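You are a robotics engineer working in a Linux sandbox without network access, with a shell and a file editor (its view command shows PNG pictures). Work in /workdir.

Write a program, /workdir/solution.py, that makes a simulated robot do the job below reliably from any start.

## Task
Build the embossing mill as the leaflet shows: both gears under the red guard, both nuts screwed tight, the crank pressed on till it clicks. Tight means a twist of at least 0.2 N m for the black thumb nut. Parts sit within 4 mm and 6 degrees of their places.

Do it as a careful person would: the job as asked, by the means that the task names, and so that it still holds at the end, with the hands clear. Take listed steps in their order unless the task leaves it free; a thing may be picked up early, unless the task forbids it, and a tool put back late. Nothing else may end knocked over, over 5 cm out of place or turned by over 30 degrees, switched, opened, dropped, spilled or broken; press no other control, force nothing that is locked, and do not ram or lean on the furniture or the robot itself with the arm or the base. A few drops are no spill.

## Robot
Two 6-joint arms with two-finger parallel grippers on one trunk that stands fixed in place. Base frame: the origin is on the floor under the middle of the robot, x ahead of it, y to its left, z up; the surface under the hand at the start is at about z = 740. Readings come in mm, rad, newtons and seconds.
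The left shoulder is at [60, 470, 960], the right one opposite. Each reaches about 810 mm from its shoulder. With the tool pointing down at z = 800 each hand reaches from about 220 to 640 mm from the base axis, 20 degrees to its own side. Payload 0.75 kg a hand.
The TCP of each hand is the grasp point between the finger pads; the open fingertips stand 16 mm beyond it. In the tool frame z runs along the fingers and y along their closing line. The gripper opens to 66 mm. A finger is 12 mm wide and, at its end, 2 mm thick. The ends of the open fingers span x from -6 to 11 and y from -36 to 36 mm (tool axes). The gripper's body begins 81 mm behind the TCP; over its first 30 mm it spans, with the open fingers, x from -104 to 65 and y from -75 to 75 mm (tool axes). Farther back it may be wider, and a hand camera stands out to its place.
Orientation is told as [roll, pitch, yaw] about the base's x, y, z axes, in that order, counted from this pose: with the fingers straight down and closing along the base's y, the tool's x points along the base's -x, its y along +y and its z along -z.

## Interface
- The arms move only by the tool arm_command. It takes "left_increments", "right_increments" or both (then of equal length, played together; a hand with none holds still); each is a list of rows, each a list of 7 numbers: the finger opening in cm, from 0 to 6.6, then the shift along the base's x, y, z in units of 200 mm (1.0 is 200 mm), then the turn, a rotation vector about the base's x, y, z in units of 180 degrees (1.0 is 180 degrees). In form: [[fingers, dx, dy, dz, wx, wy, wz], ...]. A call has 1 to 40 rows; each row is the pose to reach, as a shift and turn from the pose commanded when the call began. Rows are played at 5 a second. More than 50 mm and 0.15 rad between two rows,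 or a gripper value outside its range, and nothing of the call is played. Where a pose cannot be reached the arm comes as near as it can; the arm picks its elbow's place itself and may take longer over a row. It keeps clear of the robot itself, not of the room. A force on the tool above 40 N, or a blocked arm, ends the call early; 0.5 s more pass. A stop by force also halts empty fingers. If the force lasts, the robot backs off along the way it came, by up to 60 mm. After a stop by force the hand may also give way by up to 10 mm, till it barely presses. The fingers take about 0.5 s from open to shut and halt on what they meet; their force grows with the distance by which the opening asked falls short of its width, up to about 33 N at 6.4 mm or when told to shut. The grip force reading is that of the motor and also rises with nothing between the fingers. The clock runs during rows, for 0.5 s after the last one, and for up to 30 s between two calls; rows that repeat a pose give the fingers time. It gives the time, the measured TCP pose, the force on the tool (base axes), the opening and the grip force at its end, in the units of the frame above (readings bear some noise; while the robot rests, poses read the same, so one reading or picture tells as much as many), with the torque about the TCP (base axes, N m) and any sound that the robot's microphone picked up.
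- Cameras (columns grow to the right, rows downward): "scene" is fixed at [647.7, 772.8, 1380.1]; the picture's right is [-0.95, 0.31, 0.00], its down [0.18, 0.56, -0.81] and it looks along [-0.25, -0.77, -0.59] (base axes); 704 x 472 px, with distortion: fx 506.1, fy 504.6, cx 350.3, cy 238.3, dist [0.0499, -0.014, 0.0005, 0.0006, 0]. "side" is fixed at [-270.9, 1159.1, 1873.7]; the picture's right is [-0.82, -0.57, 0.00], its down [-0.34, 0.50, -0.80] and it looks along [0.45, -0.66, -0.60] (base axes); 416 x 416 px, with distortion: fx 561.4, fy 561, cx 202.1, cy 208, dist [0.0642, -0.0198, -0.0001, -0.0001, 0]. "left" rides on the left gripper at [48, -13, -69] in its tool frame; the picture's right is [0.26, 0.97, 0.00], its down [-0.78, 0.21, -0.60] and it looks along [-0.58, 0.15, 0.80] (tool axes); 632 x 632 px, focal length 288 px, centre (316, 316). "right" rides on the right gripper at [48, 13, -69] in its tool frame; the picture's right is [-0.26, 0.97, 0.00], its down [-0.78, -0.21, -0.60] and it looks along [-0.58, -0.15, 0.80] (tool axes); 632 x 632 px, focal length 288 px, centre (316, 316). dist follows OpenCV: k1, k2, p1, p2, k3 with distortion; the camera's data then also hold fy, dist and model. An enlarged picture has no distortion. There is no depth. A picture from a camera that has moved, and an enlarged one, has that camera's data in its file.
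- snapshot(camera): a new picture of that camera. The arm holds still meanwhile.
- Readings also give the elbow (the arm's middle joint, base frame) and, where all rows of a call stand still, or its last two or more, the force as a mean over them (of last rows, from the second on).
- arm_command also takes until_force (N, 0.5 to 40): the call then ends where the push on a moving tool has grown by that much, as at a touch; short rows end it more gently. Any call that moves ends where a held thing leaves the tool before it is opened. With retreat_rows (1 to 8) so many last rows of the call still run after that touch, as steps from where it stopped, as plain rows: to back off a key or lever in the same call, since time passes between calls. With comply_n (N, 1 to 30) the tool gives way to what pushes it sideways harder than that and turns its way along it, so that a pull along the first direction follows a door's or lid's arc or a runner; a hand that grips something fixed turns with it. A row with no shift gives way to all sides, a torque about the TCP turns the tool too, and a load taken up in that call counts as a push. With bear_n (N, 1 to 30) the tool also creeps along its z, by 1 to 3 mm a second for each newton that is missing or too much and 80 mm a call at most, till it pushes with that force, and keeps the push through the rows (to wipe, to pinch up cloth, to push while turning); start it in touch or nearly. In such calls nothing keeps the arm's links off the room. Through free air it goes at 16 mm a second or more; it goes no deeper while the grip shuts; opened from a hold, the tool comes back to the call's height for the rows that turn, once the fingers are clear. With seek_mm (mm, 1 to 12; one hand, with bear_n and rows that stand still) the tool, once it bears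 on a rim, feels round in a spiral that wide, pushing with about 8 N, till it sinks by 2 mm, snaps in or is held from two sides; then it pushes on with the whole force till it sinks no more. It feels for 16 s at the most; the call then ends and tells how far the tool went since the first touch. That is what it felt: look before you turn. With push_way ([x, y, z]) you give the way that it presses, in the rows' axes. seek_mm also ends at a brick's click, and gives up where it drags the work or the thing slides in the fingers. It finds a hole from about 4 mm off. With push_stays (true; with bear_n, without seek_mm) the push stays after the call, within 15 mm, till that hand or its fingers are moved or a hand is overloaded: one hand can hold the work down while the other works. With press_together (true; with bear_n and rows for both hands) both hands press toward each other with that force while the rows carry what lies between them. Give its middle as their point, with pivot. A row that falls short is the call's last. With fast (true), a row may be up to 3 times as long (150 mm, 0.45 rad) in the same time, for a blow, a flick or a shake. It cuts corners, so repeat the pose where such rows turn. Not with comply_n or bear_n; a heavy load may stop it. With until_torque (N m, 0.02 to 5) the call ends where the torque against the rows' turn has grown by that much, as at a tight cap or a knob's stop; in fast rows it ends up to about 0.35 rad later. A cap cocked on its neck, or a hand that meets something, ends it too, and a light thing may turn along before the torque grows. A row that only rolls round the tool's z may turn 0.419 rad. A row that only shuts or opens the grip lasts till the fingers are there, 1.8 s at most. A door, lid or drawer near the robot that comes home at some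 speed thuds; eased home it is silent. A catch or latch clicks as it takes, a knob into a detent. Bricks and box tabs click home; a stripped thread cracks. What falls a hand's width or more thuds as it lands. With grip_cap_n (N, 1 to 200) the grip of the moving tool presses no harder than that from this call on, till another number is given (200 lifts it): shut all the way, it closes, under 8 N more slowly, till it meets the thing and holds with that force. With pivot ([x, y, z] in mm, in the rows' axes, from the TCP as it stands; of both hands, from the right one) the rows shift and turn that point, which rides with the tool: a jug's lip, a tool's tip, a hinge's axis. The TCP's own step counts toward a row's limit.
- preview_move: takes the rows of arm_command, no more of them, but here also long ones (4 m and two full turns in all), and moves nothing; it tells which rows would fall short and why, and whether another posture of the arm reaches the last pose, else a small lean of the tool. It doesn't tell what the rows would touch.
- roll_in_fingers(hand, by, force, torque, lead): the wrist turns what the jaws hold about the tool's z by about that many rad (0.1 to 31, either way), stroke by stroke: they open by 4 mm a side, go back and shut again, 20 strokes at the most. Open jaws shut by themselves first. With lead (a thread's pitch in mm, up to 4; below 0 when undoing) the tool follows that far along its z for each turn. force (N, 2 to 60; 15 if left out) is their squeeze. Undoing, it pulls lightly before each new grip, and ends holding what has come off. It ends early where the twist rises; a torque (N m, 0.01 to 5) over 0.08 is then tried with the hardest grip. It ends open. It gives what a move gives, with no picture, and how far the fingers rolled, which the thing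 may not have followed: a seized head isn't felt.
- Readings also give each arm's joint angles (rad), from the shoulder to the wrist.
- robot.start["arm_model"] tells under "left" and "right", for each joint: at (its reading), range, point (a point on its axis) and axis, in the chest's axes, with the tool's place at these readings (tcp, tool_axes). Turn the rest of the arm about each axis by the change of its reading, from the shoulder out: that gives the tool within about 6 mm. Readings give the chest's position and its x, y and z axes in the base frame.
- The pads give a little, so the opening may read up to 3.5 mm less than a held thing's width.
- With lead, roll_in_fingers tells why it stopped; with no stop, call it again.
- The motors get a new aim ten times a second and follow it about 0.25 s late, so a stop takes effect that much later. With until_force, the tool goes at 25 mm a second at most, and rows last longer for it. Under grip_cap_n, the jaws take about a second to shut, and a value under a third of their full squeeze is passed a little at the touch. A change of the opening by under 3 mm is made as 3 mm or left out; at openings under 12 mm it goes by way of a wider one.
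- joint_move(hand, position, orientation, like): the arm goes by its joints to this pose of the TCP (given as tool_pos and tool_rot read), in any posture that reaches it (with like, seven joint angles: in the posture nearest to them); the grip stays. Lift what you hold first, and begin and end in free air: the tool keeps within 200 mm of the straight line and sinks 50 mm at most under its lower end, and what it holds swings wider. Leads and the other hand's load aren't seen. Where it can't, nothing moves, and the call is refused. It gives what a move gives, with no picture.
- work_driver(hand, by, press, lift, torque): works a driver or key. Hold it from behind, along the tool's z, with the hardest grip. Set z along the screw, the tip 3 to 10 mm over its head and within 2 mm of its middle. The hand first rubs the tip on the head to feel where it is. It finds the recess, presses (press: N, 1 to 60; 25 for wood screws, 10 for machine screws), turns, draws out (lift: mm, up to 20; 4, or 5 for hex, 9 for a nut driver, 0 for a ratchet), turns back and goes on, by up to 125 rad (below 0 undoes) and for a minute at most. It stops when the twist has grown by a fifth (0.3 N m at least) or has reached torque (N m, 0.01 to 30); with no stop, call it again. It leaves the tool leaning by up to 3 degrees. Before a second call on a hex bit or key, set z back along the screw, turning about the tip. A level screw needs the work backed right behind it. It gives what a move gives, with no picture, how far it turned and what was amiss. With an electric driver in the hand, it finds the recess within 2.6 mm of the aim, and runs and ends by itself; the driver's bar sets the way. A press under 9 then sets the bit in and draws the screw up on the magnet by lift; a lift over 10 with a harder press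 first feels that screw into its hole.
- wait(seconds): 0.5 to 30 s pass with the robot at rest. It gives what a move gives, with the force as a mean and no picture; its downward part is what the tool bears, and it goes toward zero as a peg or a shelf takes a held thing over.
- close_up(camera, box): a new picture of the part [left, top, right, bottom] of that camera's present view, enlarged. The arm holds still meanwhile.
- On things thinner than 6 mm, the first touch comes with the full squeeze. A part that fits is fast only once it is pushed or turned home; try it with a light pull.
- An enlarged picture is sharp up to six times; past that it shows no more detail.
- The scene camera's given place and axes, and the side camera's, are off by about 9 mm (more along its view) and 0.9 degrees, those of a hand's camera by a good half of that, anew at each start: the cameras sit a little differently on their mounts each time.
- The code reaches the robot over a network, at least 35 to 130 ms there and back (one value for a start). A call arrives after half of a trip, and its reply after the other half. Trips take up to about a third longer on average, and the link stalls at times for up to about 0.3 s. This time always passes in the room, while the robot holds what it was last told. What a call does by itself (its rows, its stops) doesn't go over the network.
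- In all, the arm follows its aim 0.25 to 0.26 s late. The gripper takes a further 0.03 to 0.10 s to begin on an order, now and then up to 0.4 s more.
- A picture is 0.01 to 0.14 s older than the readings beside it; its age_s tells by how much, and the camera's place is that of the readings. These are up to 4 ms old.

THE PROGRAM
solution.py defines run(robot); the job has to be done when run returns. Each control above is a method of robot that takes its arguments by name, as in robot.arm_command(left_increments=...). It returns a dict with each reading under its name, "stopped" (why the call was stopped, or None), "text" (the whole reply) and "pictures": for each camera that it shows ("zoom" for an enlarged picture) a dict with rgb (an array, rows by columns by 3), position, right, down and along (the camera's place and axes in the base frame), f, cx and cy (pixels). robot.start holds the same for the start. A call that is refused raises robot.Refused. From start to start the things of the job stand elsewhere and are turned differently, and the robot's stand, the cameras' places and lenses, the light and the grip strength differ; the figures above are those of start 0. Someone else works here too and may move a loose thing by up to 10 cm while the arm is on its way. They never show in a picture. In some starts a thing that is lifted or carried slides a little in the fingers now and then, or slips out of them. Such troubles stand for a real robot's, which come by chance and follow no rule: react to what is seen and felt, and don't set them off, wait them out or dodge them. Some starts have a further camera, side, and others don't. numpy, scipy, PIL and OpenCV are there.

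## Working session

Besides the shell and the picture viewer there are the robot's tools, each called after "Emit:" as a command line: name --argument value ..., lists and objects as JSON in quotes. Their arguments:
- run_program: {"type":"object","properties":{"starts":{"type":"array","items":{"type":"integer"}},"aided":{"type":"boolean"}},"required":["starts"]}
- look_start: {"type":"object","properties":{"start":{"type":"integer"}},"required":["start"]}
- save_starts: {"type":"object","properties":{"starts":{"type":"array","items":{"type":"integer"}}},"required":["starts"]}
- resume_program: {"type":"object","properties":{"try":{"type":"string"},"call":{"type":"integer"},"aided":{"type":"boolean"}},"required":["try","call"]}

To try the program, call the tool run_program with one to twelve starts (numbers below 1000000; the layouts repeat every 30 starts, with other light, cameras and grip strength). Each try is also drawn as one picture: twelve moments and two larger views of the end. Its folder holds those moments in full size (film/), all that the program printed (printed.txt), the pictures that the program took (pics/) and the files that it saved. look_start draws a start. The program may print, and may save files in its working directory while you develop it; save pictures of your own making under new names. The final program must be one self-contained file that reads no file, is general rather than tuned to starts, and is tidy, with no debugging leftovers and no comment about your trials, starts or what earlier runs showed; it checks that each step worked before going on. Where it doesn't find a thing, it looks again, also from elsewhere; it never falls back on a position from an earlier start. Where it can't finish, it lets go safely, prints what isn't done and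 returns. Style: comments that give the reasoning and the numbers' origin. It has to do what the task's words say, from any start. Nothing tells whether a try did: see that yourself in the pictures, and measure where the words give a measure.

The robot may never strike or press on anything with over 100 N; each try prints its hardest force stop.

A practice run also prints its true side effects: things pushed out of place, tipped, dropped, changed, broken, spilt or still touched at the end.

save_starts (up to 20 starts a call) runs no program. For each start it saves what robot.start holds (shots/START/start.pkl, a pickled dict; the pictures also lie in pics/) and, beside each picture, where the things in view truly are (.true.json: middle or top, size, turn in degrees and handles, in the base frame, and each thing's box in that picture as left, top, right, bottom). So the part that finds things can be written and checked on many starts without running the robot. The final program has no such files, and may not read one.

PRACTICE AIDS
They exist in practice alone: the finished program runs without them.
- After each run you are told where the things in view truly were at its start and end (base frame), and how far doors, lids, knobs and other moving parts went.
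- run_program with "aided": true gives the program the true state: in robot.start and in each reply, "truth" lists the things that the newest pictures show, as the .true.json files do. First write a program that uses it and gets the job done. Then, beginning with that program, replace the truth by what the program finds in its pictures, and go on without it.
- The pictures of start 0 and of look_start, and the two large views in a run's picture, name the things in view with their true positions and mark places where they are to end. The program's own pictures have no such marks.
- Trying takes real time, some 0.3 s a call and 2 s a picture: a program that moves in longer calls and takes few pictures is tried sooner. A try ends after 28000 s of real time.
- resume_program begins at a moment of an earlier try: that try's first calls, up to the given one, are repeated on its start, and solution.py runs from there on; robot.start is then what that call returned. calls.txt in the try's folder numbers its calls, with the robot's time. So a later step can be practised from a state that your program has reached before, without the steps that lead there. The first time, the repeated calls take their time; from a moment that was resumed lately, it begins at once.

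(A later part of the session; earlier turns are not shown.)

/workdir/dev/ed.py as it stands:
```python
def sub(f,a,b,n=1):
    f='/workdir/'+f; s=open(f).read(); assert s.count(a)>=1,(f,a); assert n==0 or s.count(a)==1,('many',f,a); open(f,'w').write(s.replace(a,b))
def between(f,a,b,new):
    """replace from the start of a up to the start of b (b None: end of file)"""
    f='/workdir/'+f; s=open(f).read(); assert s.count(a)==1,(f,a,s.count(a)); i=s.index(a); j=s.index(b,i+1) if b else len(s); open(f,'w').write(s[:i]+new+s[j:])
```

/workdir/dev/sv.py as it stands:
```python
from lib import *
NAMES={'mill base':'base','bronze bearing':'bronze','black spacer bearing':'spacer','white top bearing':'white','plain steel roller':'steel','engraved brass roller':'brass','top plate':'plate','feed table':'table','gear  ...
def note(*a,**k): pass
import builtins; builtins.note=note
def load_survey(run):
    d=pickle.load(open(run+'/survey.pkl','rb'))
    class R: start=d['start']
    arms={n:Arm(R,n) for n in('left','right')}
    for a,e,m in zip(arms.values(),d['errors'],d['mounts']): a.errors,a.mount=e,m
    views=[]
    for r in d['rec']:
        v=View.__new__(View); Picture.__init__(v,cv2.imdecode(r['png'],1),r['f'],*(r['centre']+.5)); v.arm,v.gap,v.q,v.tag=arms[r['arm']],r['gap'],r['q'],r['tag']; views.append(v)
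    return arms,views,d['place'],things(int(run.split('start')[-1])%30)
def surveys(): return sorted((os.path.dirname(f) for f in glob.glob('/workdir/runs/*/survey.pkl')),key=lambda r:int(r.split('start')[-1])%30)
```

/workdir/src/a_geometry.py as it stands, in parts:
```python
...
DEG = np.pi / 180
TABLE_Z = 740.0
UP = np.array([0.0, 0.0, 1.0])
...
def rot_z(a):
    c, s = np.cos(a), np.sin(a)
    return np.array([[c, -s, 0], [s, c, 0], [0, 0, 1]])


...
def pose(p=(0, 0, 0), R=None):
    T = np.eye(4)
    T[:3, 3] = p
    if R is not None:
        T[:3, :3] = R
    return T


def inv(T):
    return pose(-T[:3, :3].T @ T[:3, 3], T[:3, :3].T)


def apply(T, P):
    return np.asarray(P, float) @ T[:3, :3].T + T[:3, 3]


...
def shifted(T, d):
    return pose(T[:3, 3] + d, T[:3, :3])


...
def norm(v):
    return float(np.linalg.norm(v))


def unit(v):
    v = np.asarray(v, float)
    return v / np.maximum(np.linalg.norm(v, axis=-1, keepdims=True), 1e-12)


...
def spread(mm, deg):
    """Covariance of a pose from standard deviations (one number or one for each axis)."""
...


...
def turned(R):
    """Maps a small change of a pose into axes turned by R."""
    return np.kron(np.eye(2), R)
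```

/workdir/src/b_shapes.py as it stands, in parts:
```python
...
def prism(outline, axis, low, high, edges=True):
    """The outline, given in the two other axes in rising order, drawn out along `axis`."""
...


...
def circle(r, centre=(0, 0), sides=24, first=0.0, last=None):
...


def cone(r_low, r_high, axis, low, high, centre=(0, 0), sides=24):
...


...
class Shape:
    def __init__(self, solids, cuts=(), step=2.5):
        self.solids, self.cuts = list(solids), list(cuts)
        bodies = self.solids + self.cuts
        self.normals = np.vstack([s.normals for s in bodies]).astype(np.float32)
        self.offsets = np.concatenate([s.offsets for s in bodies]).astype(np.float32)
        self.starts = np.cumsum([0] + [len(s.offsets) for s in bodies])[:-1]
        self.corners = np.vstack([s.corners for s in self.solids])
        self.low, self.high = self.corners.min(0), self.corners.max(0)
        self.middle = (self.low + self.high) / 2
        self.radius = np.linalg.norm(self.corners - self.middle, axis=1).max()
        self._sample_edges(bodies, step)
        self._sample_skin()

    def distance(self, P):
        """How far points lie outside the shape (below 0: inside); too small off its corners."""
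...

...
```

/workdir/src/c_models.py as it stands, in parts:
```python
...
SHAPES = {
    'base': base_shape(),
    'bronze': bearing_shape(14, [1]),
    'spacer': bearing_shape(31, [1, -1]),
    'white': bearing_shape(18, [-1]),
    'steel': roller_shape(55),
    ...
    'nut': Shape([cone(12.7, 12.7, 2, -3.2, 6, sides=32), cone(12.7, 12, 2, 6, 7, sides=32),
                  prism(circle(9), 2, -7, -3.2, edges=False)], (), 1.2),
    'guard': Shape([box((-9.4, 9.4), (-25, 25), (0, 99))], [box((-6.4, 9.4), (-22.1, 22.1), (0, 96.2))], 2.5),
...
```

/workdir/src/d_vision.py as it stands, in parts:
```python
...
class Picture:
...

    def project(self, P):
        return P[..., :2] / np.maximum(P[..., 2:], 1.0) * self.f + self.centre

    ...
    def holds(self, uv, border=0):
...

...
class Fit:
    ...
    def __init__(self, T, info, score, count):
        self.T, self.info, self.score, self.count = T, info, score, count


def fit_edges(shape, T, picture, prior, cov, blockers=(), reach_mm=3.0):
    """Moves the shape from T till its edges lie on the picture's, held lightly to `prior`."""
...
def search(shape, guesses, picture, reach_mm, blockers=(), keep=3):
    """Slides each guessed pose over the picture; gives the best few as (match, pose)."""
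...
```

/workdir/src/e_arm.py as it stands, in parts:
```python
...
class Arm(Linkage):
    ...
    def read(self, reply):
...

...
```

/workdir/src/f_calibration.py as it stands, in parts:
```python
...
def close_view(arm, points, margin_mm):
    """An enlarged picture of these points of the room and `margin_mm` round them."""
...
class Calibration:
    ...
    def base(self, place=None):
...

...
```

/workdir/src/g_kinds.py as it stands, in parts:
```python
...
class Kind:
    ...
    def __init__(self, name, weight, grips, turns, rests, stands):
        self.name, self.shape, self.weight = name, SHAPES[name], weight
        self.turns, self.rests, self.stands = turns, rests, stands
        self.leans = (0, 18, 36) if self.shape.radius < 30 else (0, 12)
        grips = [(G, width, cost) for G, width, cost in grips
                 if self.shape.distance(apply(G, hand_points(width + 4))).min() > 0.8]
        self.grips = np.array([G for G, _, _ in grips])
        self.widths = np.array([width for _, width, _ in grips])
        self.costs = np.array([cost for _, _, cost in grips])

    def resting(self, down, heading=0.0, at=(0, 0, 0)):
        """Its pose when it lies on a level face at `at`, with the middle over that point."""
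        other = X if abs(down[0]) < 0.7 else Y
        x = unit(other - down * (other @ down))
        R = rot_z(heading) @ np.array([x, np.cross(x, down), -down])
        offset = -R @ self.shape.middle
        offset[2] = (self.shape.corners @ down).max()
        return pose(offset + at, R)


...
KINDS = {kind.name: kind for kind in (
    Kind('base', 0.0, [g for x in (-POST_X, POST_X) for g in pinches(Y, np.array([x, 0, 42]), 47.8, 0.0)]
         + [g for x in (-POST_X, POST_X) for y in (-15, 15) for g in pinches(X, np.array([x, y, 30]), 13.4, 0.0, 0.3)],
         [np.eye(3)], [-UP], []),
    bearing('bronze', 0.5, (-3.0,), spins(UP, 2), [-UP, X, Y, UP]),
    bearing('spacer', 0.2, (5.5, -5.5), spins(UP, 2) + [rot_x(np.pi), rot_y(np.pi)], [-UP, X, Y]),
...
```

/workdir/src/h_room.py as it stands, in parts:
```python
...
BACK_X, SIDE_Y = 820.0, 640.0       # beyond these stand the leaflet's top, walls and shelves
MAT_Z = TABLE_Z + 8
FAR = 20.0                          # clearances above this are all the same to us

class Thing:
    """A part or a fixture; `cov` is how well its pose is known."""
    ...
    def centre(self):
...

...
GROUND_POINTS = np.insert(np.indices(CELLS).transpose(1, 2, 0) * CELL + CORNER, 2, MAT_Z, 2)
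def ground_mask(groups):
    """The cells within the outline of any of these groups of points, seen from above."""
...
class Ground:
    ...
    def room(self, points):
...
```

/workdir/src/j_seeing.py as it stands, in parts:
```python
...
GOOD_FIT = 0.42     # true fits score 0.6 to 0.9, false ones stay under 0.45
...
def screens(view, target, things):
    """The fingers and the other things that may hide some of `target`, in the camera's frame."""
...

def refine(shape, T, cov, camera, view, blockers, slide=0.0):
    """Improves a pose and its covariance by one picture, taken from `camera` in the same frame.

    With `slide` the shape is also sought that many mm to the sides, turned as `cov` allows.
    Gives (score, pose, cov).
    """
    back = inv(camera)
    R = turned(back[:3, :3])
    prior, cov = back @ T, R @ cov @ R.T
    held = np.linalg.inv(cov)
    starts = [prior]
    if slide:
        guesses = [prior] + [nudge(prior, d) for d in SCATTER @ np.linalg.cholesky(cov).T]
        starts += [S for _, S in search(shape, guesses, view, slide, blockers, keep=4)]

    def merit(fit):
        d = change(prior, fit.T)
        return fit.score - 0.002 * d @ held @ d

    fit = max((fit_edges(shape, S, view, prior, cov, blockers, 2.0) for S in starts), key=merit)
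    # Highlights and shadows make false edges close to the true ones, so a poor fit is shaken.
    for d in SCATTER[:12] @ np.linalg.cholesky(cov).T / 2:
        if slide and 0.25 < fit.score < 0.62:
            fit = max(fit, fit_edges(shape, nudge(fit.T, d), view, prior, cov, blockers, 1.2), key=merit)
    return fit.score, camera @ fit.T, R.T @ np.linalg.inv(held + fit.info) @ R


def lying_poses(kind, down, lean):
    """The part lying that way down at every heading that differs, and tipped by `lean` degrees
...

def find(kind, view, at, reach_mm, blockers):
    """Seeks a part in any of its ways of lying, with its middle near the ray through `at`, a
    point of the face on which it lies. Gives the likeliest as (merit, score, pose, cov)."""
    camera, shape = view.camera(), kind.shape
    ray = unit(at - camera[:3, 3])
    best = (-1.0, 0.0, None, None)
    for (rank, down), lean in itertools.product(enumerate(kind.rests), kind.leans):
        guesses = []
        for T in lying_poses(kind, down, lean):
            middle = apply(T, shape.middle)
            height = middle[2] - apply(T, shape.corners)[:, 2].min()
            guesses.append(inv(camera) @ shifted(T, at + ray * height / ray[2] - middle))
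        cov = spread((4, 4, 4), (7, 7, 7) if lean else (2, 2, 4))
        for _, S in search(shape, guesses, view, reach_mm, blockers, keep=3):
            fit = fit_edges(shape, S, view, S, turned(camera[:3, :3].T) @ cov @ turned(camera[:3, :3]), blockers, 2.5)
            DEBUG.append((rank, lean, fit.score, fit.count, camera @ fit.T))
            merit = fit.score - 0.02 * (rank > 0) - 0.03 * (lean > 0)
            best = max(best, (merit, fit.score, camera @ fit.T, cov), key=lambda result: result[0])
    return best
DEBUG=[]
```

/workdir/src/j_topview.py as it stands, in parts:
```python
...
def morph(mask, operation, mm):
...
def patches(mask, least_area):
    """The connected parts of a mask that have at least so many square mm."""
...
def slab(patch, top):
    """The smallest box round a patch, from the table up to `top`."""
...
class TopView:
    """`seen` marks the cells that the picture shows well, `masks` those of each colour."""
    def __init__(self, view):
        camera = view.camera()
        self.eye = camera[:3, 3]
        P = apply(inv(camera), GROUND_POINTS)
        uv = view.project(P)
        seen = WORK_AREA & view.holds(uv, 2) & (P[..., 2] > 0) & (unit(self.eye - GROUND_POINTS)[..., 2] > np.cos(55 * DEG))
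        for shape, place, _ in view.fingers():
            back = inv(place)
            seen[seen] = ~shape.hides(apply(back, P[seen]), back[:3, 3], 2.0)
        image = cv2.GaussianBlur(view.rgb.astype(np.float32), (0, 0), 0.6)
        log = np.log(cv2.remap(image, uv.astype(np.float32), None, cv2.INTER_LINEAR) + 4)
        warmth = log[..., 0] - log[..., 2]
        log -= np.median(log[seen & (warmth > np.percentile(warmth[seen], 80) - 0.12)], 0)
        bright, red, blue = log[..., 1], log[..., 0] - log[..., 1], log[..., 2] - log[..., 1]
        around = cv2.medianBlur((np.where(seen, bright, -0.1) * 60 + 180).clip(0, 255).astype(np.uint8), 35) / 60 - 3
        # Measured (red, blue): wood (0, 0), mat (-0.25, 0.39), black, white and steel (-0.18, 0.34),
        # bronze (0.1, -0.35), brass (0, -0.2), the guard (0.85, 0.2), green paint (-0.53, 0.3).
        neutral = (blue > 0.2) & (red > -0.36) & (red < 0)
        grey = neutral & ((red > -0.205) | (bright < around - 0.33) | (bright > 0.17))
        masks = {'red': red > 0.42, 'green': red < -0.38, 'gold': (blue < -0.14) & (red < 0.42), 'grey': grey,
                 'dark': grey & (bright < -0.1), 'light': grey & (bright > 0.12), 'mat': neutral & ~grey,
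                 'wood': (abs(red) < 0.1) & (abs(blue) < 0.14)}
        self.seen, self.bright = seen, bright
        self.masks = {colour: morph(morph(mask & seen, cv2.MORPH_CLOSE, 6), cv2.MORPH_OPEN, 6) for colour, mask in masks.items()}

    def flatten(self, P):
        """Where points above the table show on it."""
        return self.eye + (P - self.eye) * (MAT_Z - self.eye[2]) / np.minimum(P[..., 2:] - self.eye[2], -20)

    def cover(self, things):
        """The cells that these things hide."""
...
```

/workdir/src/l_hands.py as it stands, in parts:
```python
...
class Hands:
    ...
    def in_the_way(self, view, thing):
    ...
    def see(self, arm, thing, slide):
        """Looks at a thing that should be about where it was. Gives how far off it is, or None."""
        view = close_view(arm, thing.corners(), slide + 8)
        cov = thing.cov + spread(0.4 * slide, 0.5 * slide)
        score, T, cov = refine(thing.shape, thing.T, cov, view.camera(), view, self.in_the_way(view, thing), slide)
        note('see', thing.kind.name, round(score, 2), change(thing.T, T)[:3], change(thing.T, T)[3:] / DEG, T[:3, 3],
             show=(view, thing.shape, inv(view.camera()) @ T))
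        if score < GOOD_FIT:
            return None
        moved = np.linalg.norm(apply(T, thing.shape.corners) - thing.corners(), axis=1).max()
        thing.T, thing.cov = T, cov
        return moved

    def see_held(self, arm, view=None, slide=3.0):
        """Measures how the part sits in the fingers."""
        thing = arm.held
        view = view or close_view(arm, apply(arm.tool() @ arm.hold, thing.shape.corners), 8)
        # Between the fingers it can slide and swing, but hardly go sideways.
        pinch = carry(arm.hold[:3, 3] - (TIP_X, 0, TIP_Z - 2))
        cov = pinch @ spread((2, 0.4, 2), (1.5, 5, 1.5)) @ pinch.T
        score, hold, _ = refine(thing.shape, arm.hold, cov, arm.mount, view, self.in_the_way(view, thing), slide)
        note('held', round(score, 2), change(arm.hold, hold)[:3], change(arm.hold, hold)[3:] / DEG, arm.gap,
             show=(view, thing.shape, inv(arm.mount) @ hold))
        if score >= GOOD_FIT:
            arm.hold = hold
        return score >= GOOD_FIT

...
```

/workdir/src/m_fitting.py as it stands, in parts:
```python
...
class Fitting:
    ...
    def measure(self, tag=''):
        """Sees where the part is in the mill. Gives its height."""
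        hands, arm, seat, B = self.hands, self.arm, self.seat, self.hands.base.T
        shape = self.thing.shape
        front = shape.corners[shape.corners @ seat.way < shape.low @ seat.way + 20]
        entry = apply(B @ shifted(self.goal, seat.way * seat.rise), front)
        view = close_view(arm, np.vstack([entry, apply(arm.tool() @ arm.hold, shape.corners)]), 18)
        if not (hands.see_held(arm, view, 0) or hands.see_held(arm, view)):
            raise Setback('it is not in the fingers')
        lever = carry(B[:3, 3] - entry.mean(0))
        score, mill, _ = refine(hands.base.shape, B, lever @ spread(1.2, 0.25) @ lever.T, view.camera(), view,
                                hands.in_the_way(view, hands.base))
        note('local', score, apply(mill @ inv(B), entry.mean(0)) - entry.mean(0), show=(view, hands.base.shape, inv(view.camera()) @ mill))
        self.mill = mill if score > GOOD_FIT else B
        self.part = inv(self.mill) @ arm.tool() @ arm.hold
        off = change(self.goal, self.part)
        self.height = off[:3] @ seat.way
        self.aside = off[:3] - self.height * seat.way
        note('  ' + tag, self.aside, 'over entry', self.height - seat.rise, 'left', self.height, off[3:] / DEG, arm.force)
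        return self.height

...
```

View /tmp/a.png

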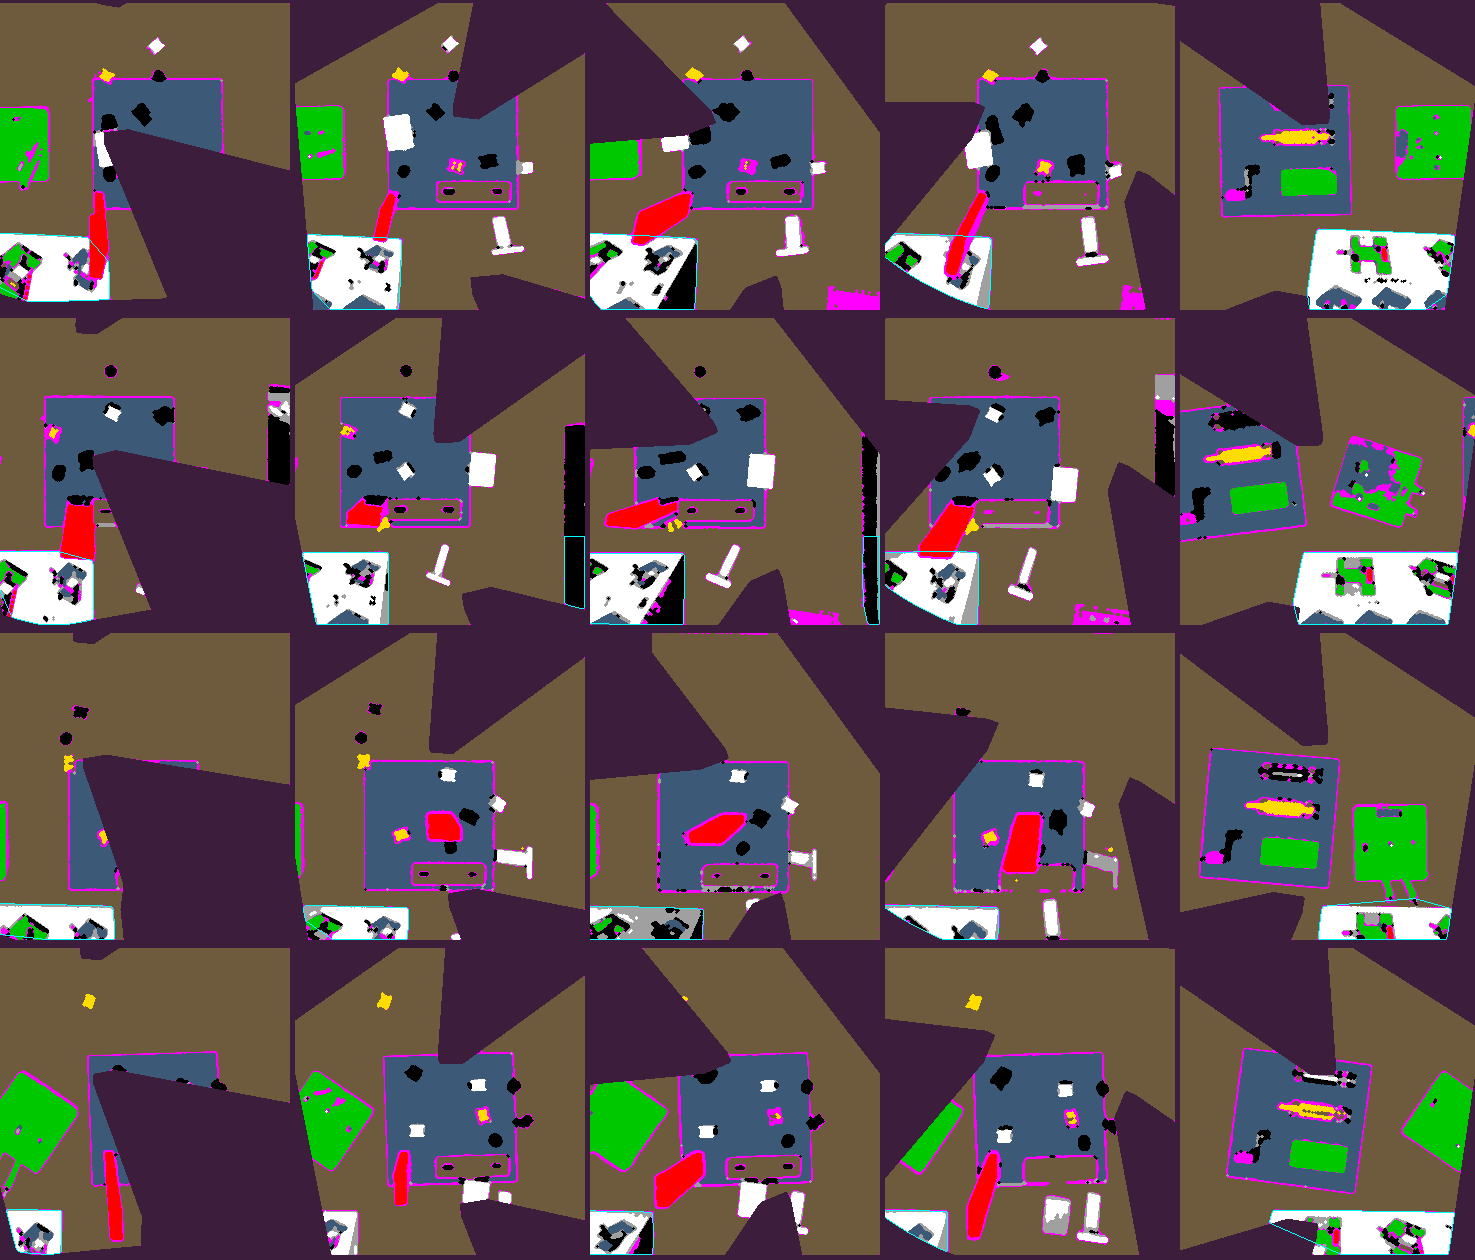

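```bash
cd /workdir && python3 - <<'E'
import sys; sys.path.insert(0,'dev')
from ed import *
sub('src/b_shapes.py',"self.solids, self.cuts = list(solids), list(cuts)","self.solids, self.cuts, self.step = list(solids), list(cuts), step")
sub('src/c_models.py',"prism(circle(9), 2, -7, -3.2, edges=False)], (), 1.2)","cone(9, 9, 2, -7, -3.2)], [cone(3, 3, 2, -7, 3, sides=12)], 1.2)")
sub('src/j_topview.py','''        around = cv2.medianBlur((np.where(seen, bright, -0.1) * 60 + 180).clip(0, 255).astype(np.uint8), 35) / 60 - 3
''','''
        def around(values):
            return cv2.medianBlur((values * seen * 60 + 128).clip(0, 255).astype(np.uint8), 35) / 60 - 128 / 60

''')
between('src/j_topview.py',"        grey = neutral & (","    def flatten",'''        grey = neutral & ((red > -0.205) | (bright < around(bright) - 0.33) | (bright > 0.17))
        # On a mat, glinting bronze is no yellower than wood, but it is smaller than the wooden holder.
        warm = seen & (blue < around(blue) - 0.3)
        for patch in patches(warm, 900):
            warm &= ~patch
        masks = {'red': red > 0.42, 'green': red < -0.35, 'gold': ((blue < -0.14) | warm) & (red < 0.42), 'grey': grey,
                 'dark': grey & (bright < -0.1), 'light': grey & (bright > 0.12), 'mat': neutral & ~grey,
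                 'wood': (abs(red) < 0.1) & (abs(blue) < 0.14)}
        self.seen = seen
        self.masks = {colour: morph(morph(mask & seen, cv2.MORPH_CLOSE, 6), cv2.MORPH_OPEN, 6) for colour, mask in masks.items()}
        self.bare = (self.masks['wood'] | self.masks['mat']) & ~self.masks['gold']

''')
s=open('src/j_seeing.py').read()
s=s[:s.index('def find(')]+'''def find(kind, view, at, reach_mm, blockers):
    """Seeks a part in each of its ways of lying, with its middle near the ray through `at`, a
    point of the face on which it lies. Gives (odds, pose, cov) for the few likeliest."""
    camera, shape = view.camera(), kind.shape
    ray, R = unit(at - camera[:3, 3]), turned(camera[:3, :3])
    found = []
    for (rank, down), lean in itertools.product(enumerate(kind.rests), kind.leans):
        guesses = []
        for T in lying_poses(kind, down, lean):
            middle = apply(T, shape.middle)
            height = middle[2] - apply(T, shape.corners)[:, 2].min()
            guesses.append(inv(camera) @ shifted(T, at + ray * height / ray[2] - middle))
        # Parts mostly lie level and the usual way up; a roller's cradle lifts it by 6 mm more.
        odds = (1.0 if rank == 0 else 0.9) * (0.85 if lean else 1.0)
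        cov = spread((4, 4, 5), (7, 7, 7) if lean else (1.5, 1.5, 4))
        for _, S in search(shape, guesses, view, reach_mm, blockers, keep=3):
            fit = fit_edges(shape, S, view, S, R.T @ cov @ R, blockers, 2.5)
            after = R @ np.linalg.inv(R.T @ np.linalg.inv(cov) @ R + fit.info) @ R.T
            found.append((odds * evidence(shape, fit), odds, camera @ fit.T, after))
    kept = []
    for merit, odds, T, cov in sorted(found, key=lambda result: -result[0]):
        if merit > 0 and all(kind.apart(T, other) > 2.5 for _, other, _ in kept):
            kept.append((odds, T, cov))
    return kept[:4]


def evidence(shape, fit):
    """About how many mm of edge a fit explains beyond what chance gives."""
    return max(fit.score - 0.35, 0) * fit.count * shape.step
'''
s=s.replace("    Gives (score, pose, cov).","    Gives the fit, with its pose in that frame and the covariance as `cov`.")
s=s.replace("    return fit.score, camera @ fit.T, R.T @ np.linalg.inv(held + fit.info) @ R","    fit.T, fit.cov = camera @ fit.T, R.T @ np.linalg.inv(held + fit.info) @ R\n    return fit")
s=s.replace("def refine(shape, T, cov, camera, view, blockers, slide=0.0):","def refine(shape, T, cov, camera, view, blockers, slide=0.0, reach_mm=2.0):").replace("prior, cov, blockers, 2.0) for S","prior, cov, blockers, reach_mm) for S")
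open('src/j_seeing.py','w').write(s)
sub('src/d_vision.py',"self.T, self.info, self.score, self.count = T, info, score, count","self.T, self.info, self.score, self.count = T, info, score, count\n        self.cov = None")
sub('src/g_kinds.py','''    def resting(self''','''    def apart(self, A, B):
        """How far any corner moves from one pose to the other, turns that don't show left out."""
        corners = apply(A, self.shape.corners)
        return min(np.linalg.norm(apply(B @ pose(R=R), self.shape.corners) - corners, axis=1).max() for R in self.turns)

    def resting(self''')
sub('src/l_hands.py',"score, T, cov = refine(thing.shape, thing.T, cov, view.camera(), view, self.in_the_way(view, thing), slide)","fit = refine(thing.shape, thing.T, cov, view.camera(), view, self.in_the_way(view, thing), slide)\n        score, T, cov = fit.score, fit.T, fit.cov")
sub('src/l_hands.py',"score, hold, _ = refine(thing.shape, arm.hold, cov, arm.mount, view, self.in_the_way(view, thing), slide)","fit = refine(thing.shape, arm.hold, cov, arm.mount, view, self.in_the_way(view, thing), slide)\n        score, hold = fit.score, fit.T")
sub('src/m_fitting.py','''score, mill, _ = refine(hands.base.shape, B, lever @ spread(1.2, 0.25) @ lever.T, view.camera(), view,
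                                hands.in_the_way(view, hands.base))''','''fit = refine(hands.base.shape, B, lever @ spread(1.2, 0.25) @ lever.T, view.camera(), view,
                     hands.in_the_way(view, hands.base))
        score, mill = fit.score, fit.T''')
E
cat > src/k_survey.py <<'E'
# ----------------------------------------------------------------------------------------
# Finding the parts. Each patch of a fitting colour is enlarged and searched for the part's
# edges, and each pose found is tried on the pictures from the other lookouts.
# ----------------------------------------------------------------------------------------

# In the order of search: what may hide others, or is unmistakable, comes first.
COLOURS = {'guard': 'red', 'plate': 'green', 'brass': 'gold', 'white': 'light', 'table': 'grey', 'spacer': 'dark',
           'nut': 'dark', 'bronze': 'gold', 'steel': 'grey', 'crank': 'grey'}


class Spot:
    """A patch in a top view, the kinds that it may be, and an enlarged picture of it."""

    def __init__(self, top, patch, kinds, view):
        self.top, self.patch, self.kinds, self.view = top, patch, kinds, view


class Finding(Thing):
    def __init__(self, kind, T, cov):
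        super().__init__(kind.shape, T, kind, cov)
        self.evidence, self.scores = 0.0, []

    def sure(self):
        return sum(score > self.kind.clear + 0.08 for score in self.scores) >= 2


class Survey:
    def __init__(self, known, wanted):
        """`wanted` gives for each name how many such parts are missing from `known`."""
        self.known, self.wanted = list(known), wanted
        self.tops, self.spots, self.findings = [], [], []

    def add(self, view):
        """Takes a whole picture in, and enlarges what is new in it."""
        top = TopView(view)
        self.tops.append(top)
        solid = [thing for thing in self.known + self.result(sure=True) if thing.kind]
        explained, leaflet = morph(top.cover(solid), cv2.MORPH_DILATE, 10), morph(top.leaflet(), cv2.MORPH_DILATE, 10)
        for colour in dict.fromkeys(COLOURS.values()):
            for patch in patches(top.masks[colour] & ~explained, 110):
                points = GROUND_POINTS[patch]
                length = max(cv2.minAreaRect(points[:, :2].astype(np.float32))[1])
                kinds = [KINDS[name] for name in COLOURS if COLOURS[name] == colour and self.wanted.get(name)
                         and 0.65 < length / KINDS[name].shape.radius < 4.5]
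                if kinds and leaflet[patch].mean() < 0.8:
                    margin = max(kind.shape.radius for kind in kinds) * 1.4 + 15 - length / 2
                    self.spots.append(Spot(top, patch, kinds, close_view(view.arm, points[::5], max(margin, 20))))

    def test(self, finding, first):
        """Refines a pose by each lookout's best picture of it, and sums up what speaks for it."""
        solid = self.known + [other for other in self.findings if other.sure() and not overlap(finding, other)]
        for top in sorted(self.tops, key=lambda top: top is not first.top):
            def shown(view):
                inside = view.holds(view.project(apply(inv(view.camera()), finding.corners()))).mean()
                return inside * (1 + 1e-5 * view.f)

            view = max((spot.view for spot in self.spots if spot.top is top), key=shown, default=None)
            cells = top.cover([finding]) & top.seen
            if view is None or shown(view) < 0.6 or cells.sum() < 20:
                continue
            # From one lookout to the next, the arm's calibration is off by about 1.5 mm.
            fit = refine(finding.shape, finding.T, finding.cov + spread(1.5, 0.5), view.camera(), view,
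                         screens(view, finding, solid), reach_mm=3.0)
            colour = top.masks[COLOURS[finding.kind.name]][cells].mean()
            if fit.score > GOOD_FIT and colour > 0.2 and fit.count * finding.shape.step > 3 * finding.shape.radius:
                finding.T, finding.cov = fit.T, fit.cov
                finding.evidence += evidence(finding.shape, fit) * (1 - top.bare[cells].mean()) ** 2
                finding.scores.append(fit.score)

    def identify(self):
        for name in COLOURS:
            kind = KINDS[name]
            for spot in sorted((spot for spot in self.spots if kind in spot.kinds), key=lambda spot: -spot.patch.sum()):
                sure = self.result(sure=True)
                if sum(other.kind is kind for other in sure) >= self.wanted[name] + (kind.shape.radius < 30):
                    break
                if morph(spot.top.cover(sure), cv2.MORPH_DILATE, 8)[spot.patch].mean() > 0.55:
                    continue
                points = GROUND_POINTS[spot.patch]
                at = points.mean(0) - 4 * UP
                blockers = screens(spot.view, Thing(kind.shape, pose(at - kind.shape.middle)), self.known + sure)
                reach = max(8 + 0.5 * kind.shape.radius, np.ptp(points, axis=0).max() / 2 - kind.shape.radius / 2)
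                for odds, T, cov in find(kind, spot.view, at, reach, blockers):
                    finding = Finding(kind, T, cov)
                    self.test(finding, spot)
                    finding.evidence *= odds
                    if max(finding.scores, default=0) > kind.clear:
                        self.findings.append(finding)
                spot.view.forget()

    def result(self, sure=False):
        """The best findings, no two in one place and no more of a kind than are missing."""
        chosen = []
        for finding in sorted(self.findings, key=lambda finding: -finding.evidence):
            if (sum(other.kind is finding.kind for other in chosen) < self.wanted[finding.kind.name]
                    and not any(overlap(finding, other) for other in chosen + self.known if other.kind)):
                chosen.append(finding)
        return [finding for finding in chosen if finding.sure() or not sure]

    def fixtures(self, things):
        """Boxes round the mats and the wooden holder, and a ramp for the leaflet."""
        def vote(colour):
            return sum(1.0 * (top.masks[colour] & ~top.cover(things) & ~top.leaflet()) for top in self.tops)

        mat, wood = vote('mat'), vote('wood')
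        boxes = [slab(patch, MAT_Z) for patch in patches(morph(mat > wood, cv2.MORPH_OPEN, 14), 9000)]
        inside = morph(ground_mask(thing.corners() for thing in boxes), cv2.MORPH_ERODE, 10)
        holders = patches(morph(inside & (wood > mat), cv2.MORPH_OPEN, 14), 1500)
        return boxes + [slab(patch, HOLDER_Z) for patch in holders]


def overlap(a, b):
    """Whether two things would take up the same room."""
    small, large = sorted((a, b), key=lambda thing: thing.shape.radius)
    if norm(a.centre() - b.centre()) > a.shape.radius + b.shape.radius:
        return False
    return (large.shape.distance(apply(inv(large.T) @ small.T, small.shape.skin)) < 1.5).mean() > 0.2
E
python3 - <<'E'
import sys; sys.path.insert(0,'dev')
from ed import *
sub('src/h_room.py',"MAT_Z = TABLE_Z + 8\n","MAT_Z, HOLDER_Z = TABLE_Z + 8, TABLE_Z + 22\n")
sub('src/g_kinds.py','''        self.leans = (0, 18, 36) if self.shape.radius < 30 else (0, 12)
''','''        self.leans = (0, 18, 36) if self.shape.radius < 30 else (0, 12)
        # The score of a fit that can be trusted; shiny round parts show their edges less well.
        self.clear = 0.43 if name in ('steel', 'brass', 'crank') else 0.55
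''')
sub('src/d_vision.py','''    def project(self, P):''','''    def forget(self):
        self._levels.clear()

    def project(self, P):''')
E
cat > dev/sv8.py <<'E'
from sv import *
from multiprocessing import Pool
import sv,lib
WANT=dict(guard=1,plate=1,brass=1,white=2,table=2,spacer=2,nut=2,bronze=2,steel=1,crank=1)
def tilt(k,T):
    if k in('steel','brass','crank'): return 90
    a=np.arccos(T[2,2].clip(-1,1))/DEG; return min(a,180-a) if k=='spacer' else a
def job(r):
    arms,views,place,T=load_survey(r); b=[t for t in T if 'base' in t['name']][0]; t0=time.process_time()
    B=pose((*place[:2],740),rot_z(place[2])); off=np.r_[apply(B,SHAPES['base'].middle)[:2]-b['centre'][:2],0]
    S=Survey([Thing(SHAPES['base'],B,KINDS['base'])],WANT); cur=[None]; miss=[0]
    def fake(arm,points,margin):
        zs=[z for z in views if z.tag[0]=='zoom' and z.arm is arm and z.tag[1]==cur[0].tag[1]]; p=points.mean(0)
        d=[norm(z.project(apply(inv(z.camera()),p))-316) for z in zs]
        if not d or min(d)>250: miss[0]+=1; return cur[0]
        return zs[int(np.argmin(d))]
    lib.close_view=fake
    for v in views:
        if v.tag[0]=='wide' and (v.arm.name=='left' or v.tag[1]<2): cur[0]=v; S.add(v)
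    S.identify(); F=S.result(); out=[]; left=list(F)
    for i,t in enumerate(T):
        k=NAMES[t['name']]
        if k=='base' or not any(z.tag[0]=='zoom' and z.tag[2]==i for z in views): continue
        c=[f for f in left if f.kind.name==k and norm(f.centre()-t['centre']-off)<25]
        if not c: out.append(f'MISS {k} {t["centre"]}'); continue
        f=c[0]; left.remove(f); e=f.centre()-t['centre']-off; dt=tilt(k,f.T)-t['tilt']
        rival=max([g.evidence for g in S.findings if overlap(f,g) and (g.kind is not f.kind or f.kind.apart(f.T,g.T)>8)],default=0)/f.evidence
        if norm(e)>7 or abs(dt)>5 or not f.sure() or rival>.8 or (k in('steel','brass') and f.T[1,0]>0): out.append(f'{k} e{norm(e):.0f} dt{dt:.0f}/{t["tilt"]} {np.round(f.scores,2)} rival {rival:.2f}')
    fx=S.fixtures(S.known+F)
    return f'{r[-2:]} cpu {time.process_time()-t0:.0f} spots {len(S.spots)}/{miss[0]} '+'; '.join(out+[f'EXTRA {f.kind.name} {f.centre().round()} {np.round(f.scores,2)}' for f in left])+' | '+' '.join('%dx%d'%tuple(2*f.shape.high[:2]) for f in fx)
if __name__=='__main__':
    rs=[r for r in surveys() if r[5+9:] not in('028_start46','028_start47','028_start49','028_start43','028_start44') and (len(sys.argv)<2 or r.split('start')[-1] in sys.argv[1:])]
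    with Pool(2) as P:
        for o in P.imap(job,rs): print(o,flush=True)
E
cd dev; time python3 sv8.py
```

```text
t2 cpu 74 spots 92/18 crank e1 dt0/90 [0.57 0.59] rival 0.89; table e8 dt1/0 [0.64 0.52 0.78 0.45] rival 0.69; steel e3 dt0/90 [0.63] rival 0.51; plate e2 dt0/0 [0.79] rival 0.00; EXTRA spacer [425. 227. 761.] [0.67 0.46 0.51 0.47] | 257x259 258x260 146x42
t3 cpu 81 spots 83/12 crank e5 dt0/90 [0.53] rival 0.00; brass e8 dt0/90 [0.49] rival 0.00; table e5 dt0/0 [0.62 0.43] rival 0.98; table e7 dt0/0 [0.66 0.7 ] rival 0.00; guard e5 dt0/90 [0.89 0.91 0.93 0.91] rival 0.87; steel e1 dt0/90 [0.54] rival 0.55; plate e3 dt0/0 [0.72] rival 0.00; EXTRA spacer [251. 145. 753.] [0.64 0.73] | 260x260 262x259 108x54
34 cpu 76 spots 100/19 crank e4 dt0/90 [0.5] rival 0.89; brass e4 dt0/90 [0.49] rival 0.73; table e8 dt0/0 [0.65 0.75] rival 0.46; steel e3 dt0/90 [0.59 0.49] rival 0.61 | 260x262 259x259 145x43
36 cpu 57 spots 81/6 crank e2 dt0/90 [0.54] rival 0.45; brass e5 dt0/90 [0.51] rival 0.59; plate e1 dt0/0 [0.73] rival 0.00 | 259x259 259x259 148x46
37 cpu 82 spots 96/8 crank e10 dt0/90 [0.49] rival 0.53; brass e4 dt0/90 [0.47] rival 0.55; table e7 dt1/73 [0.64 0.8  0.76] rival 0.18; table e7 dt0/0 [0.67 0.69] rival 0.00; steel e11 dt0/90 [0.53] rival 1.05; plate e1 dt0/0 [0.75] rival 0.00 | 261x260 258x259 51x146
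38 cpu 67 spots 99/14 crank e2 dt0/90 [0.55 0.48] rival 0.73; table e8 dt1/0 [0.67 0.64 0.57] rival 0.42; steel e2 dt0/90 [0.6] rival 0.54; plate e2 dt0/0 [0.78] rival 0.00 | 261x259 258x258 116x44
39 cpu 89 spots 128/28 bronze e6 dt0/0 [0.78 0.59] rival 0.46; bronze e6 dt1/0 [0.6  0.58] rival 0.63; table e8 dt1/71 [0.71 0.69] rival 0.29; table e8 dt1/0 [0.7  0.86 0.58] rival 0.11 | 259x257 256x258 46x152
40 cpu 59 spots 77/10 crank e7 dt0/90 [0.52] rival 0.00; brass e5 dt0/90 [0.54] rival 0.49; table e6 dt1/73 [0.66 0.64] rival 0.81; MISS table [669.0, 225.0, 778.0]; steel e3 dt0/90 [0.52] rival 0.71; plate e2 dt0/0 [0.76] rival 0.00; EXTRA table [ 457. -260.  778.] [0.59] | 259x259 260x259 148x50
11 cpu 78 spots 92/14 bronze e7 dt1/0 [0.79 0.66] rival 0.59; crank e5 dt0/90 [0.51] rival 0.00; brass e4 dt0/90 [0.48] rival 0.57; steel e3 dt0/90 [0.52 0.46] rival 0.59; plate e3 dt0/0 [0.75] rival 0.00; EXTRA spacer [448. 126. 759.] [0.61 0.48 0.46 0.47] | 259x258 259x260 119x46
42 cpu 86 spots 81/14 spacer e7 dt0/0 [0.65 0.63 0.6 ] rival 0.00; bronze e8 dt0/0 [0.69 0.7  0.67] rival 0.29; crank e5 dt0/90 [0.54] rival 0.70; brass e1 dt0/90 [0.55] rival 0.69; table e5 dt0/73 [0.7  0.56 0.6 ] rival 0.25; table e2 dt3/73 [0.62 0.52] rival 0.61; plate e1 dt0/0 [0.76] rival 0.00 | 258x261 261x259 146x50
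real	6m39.094s
user	12m34.165s
sys	0m0.878s
```

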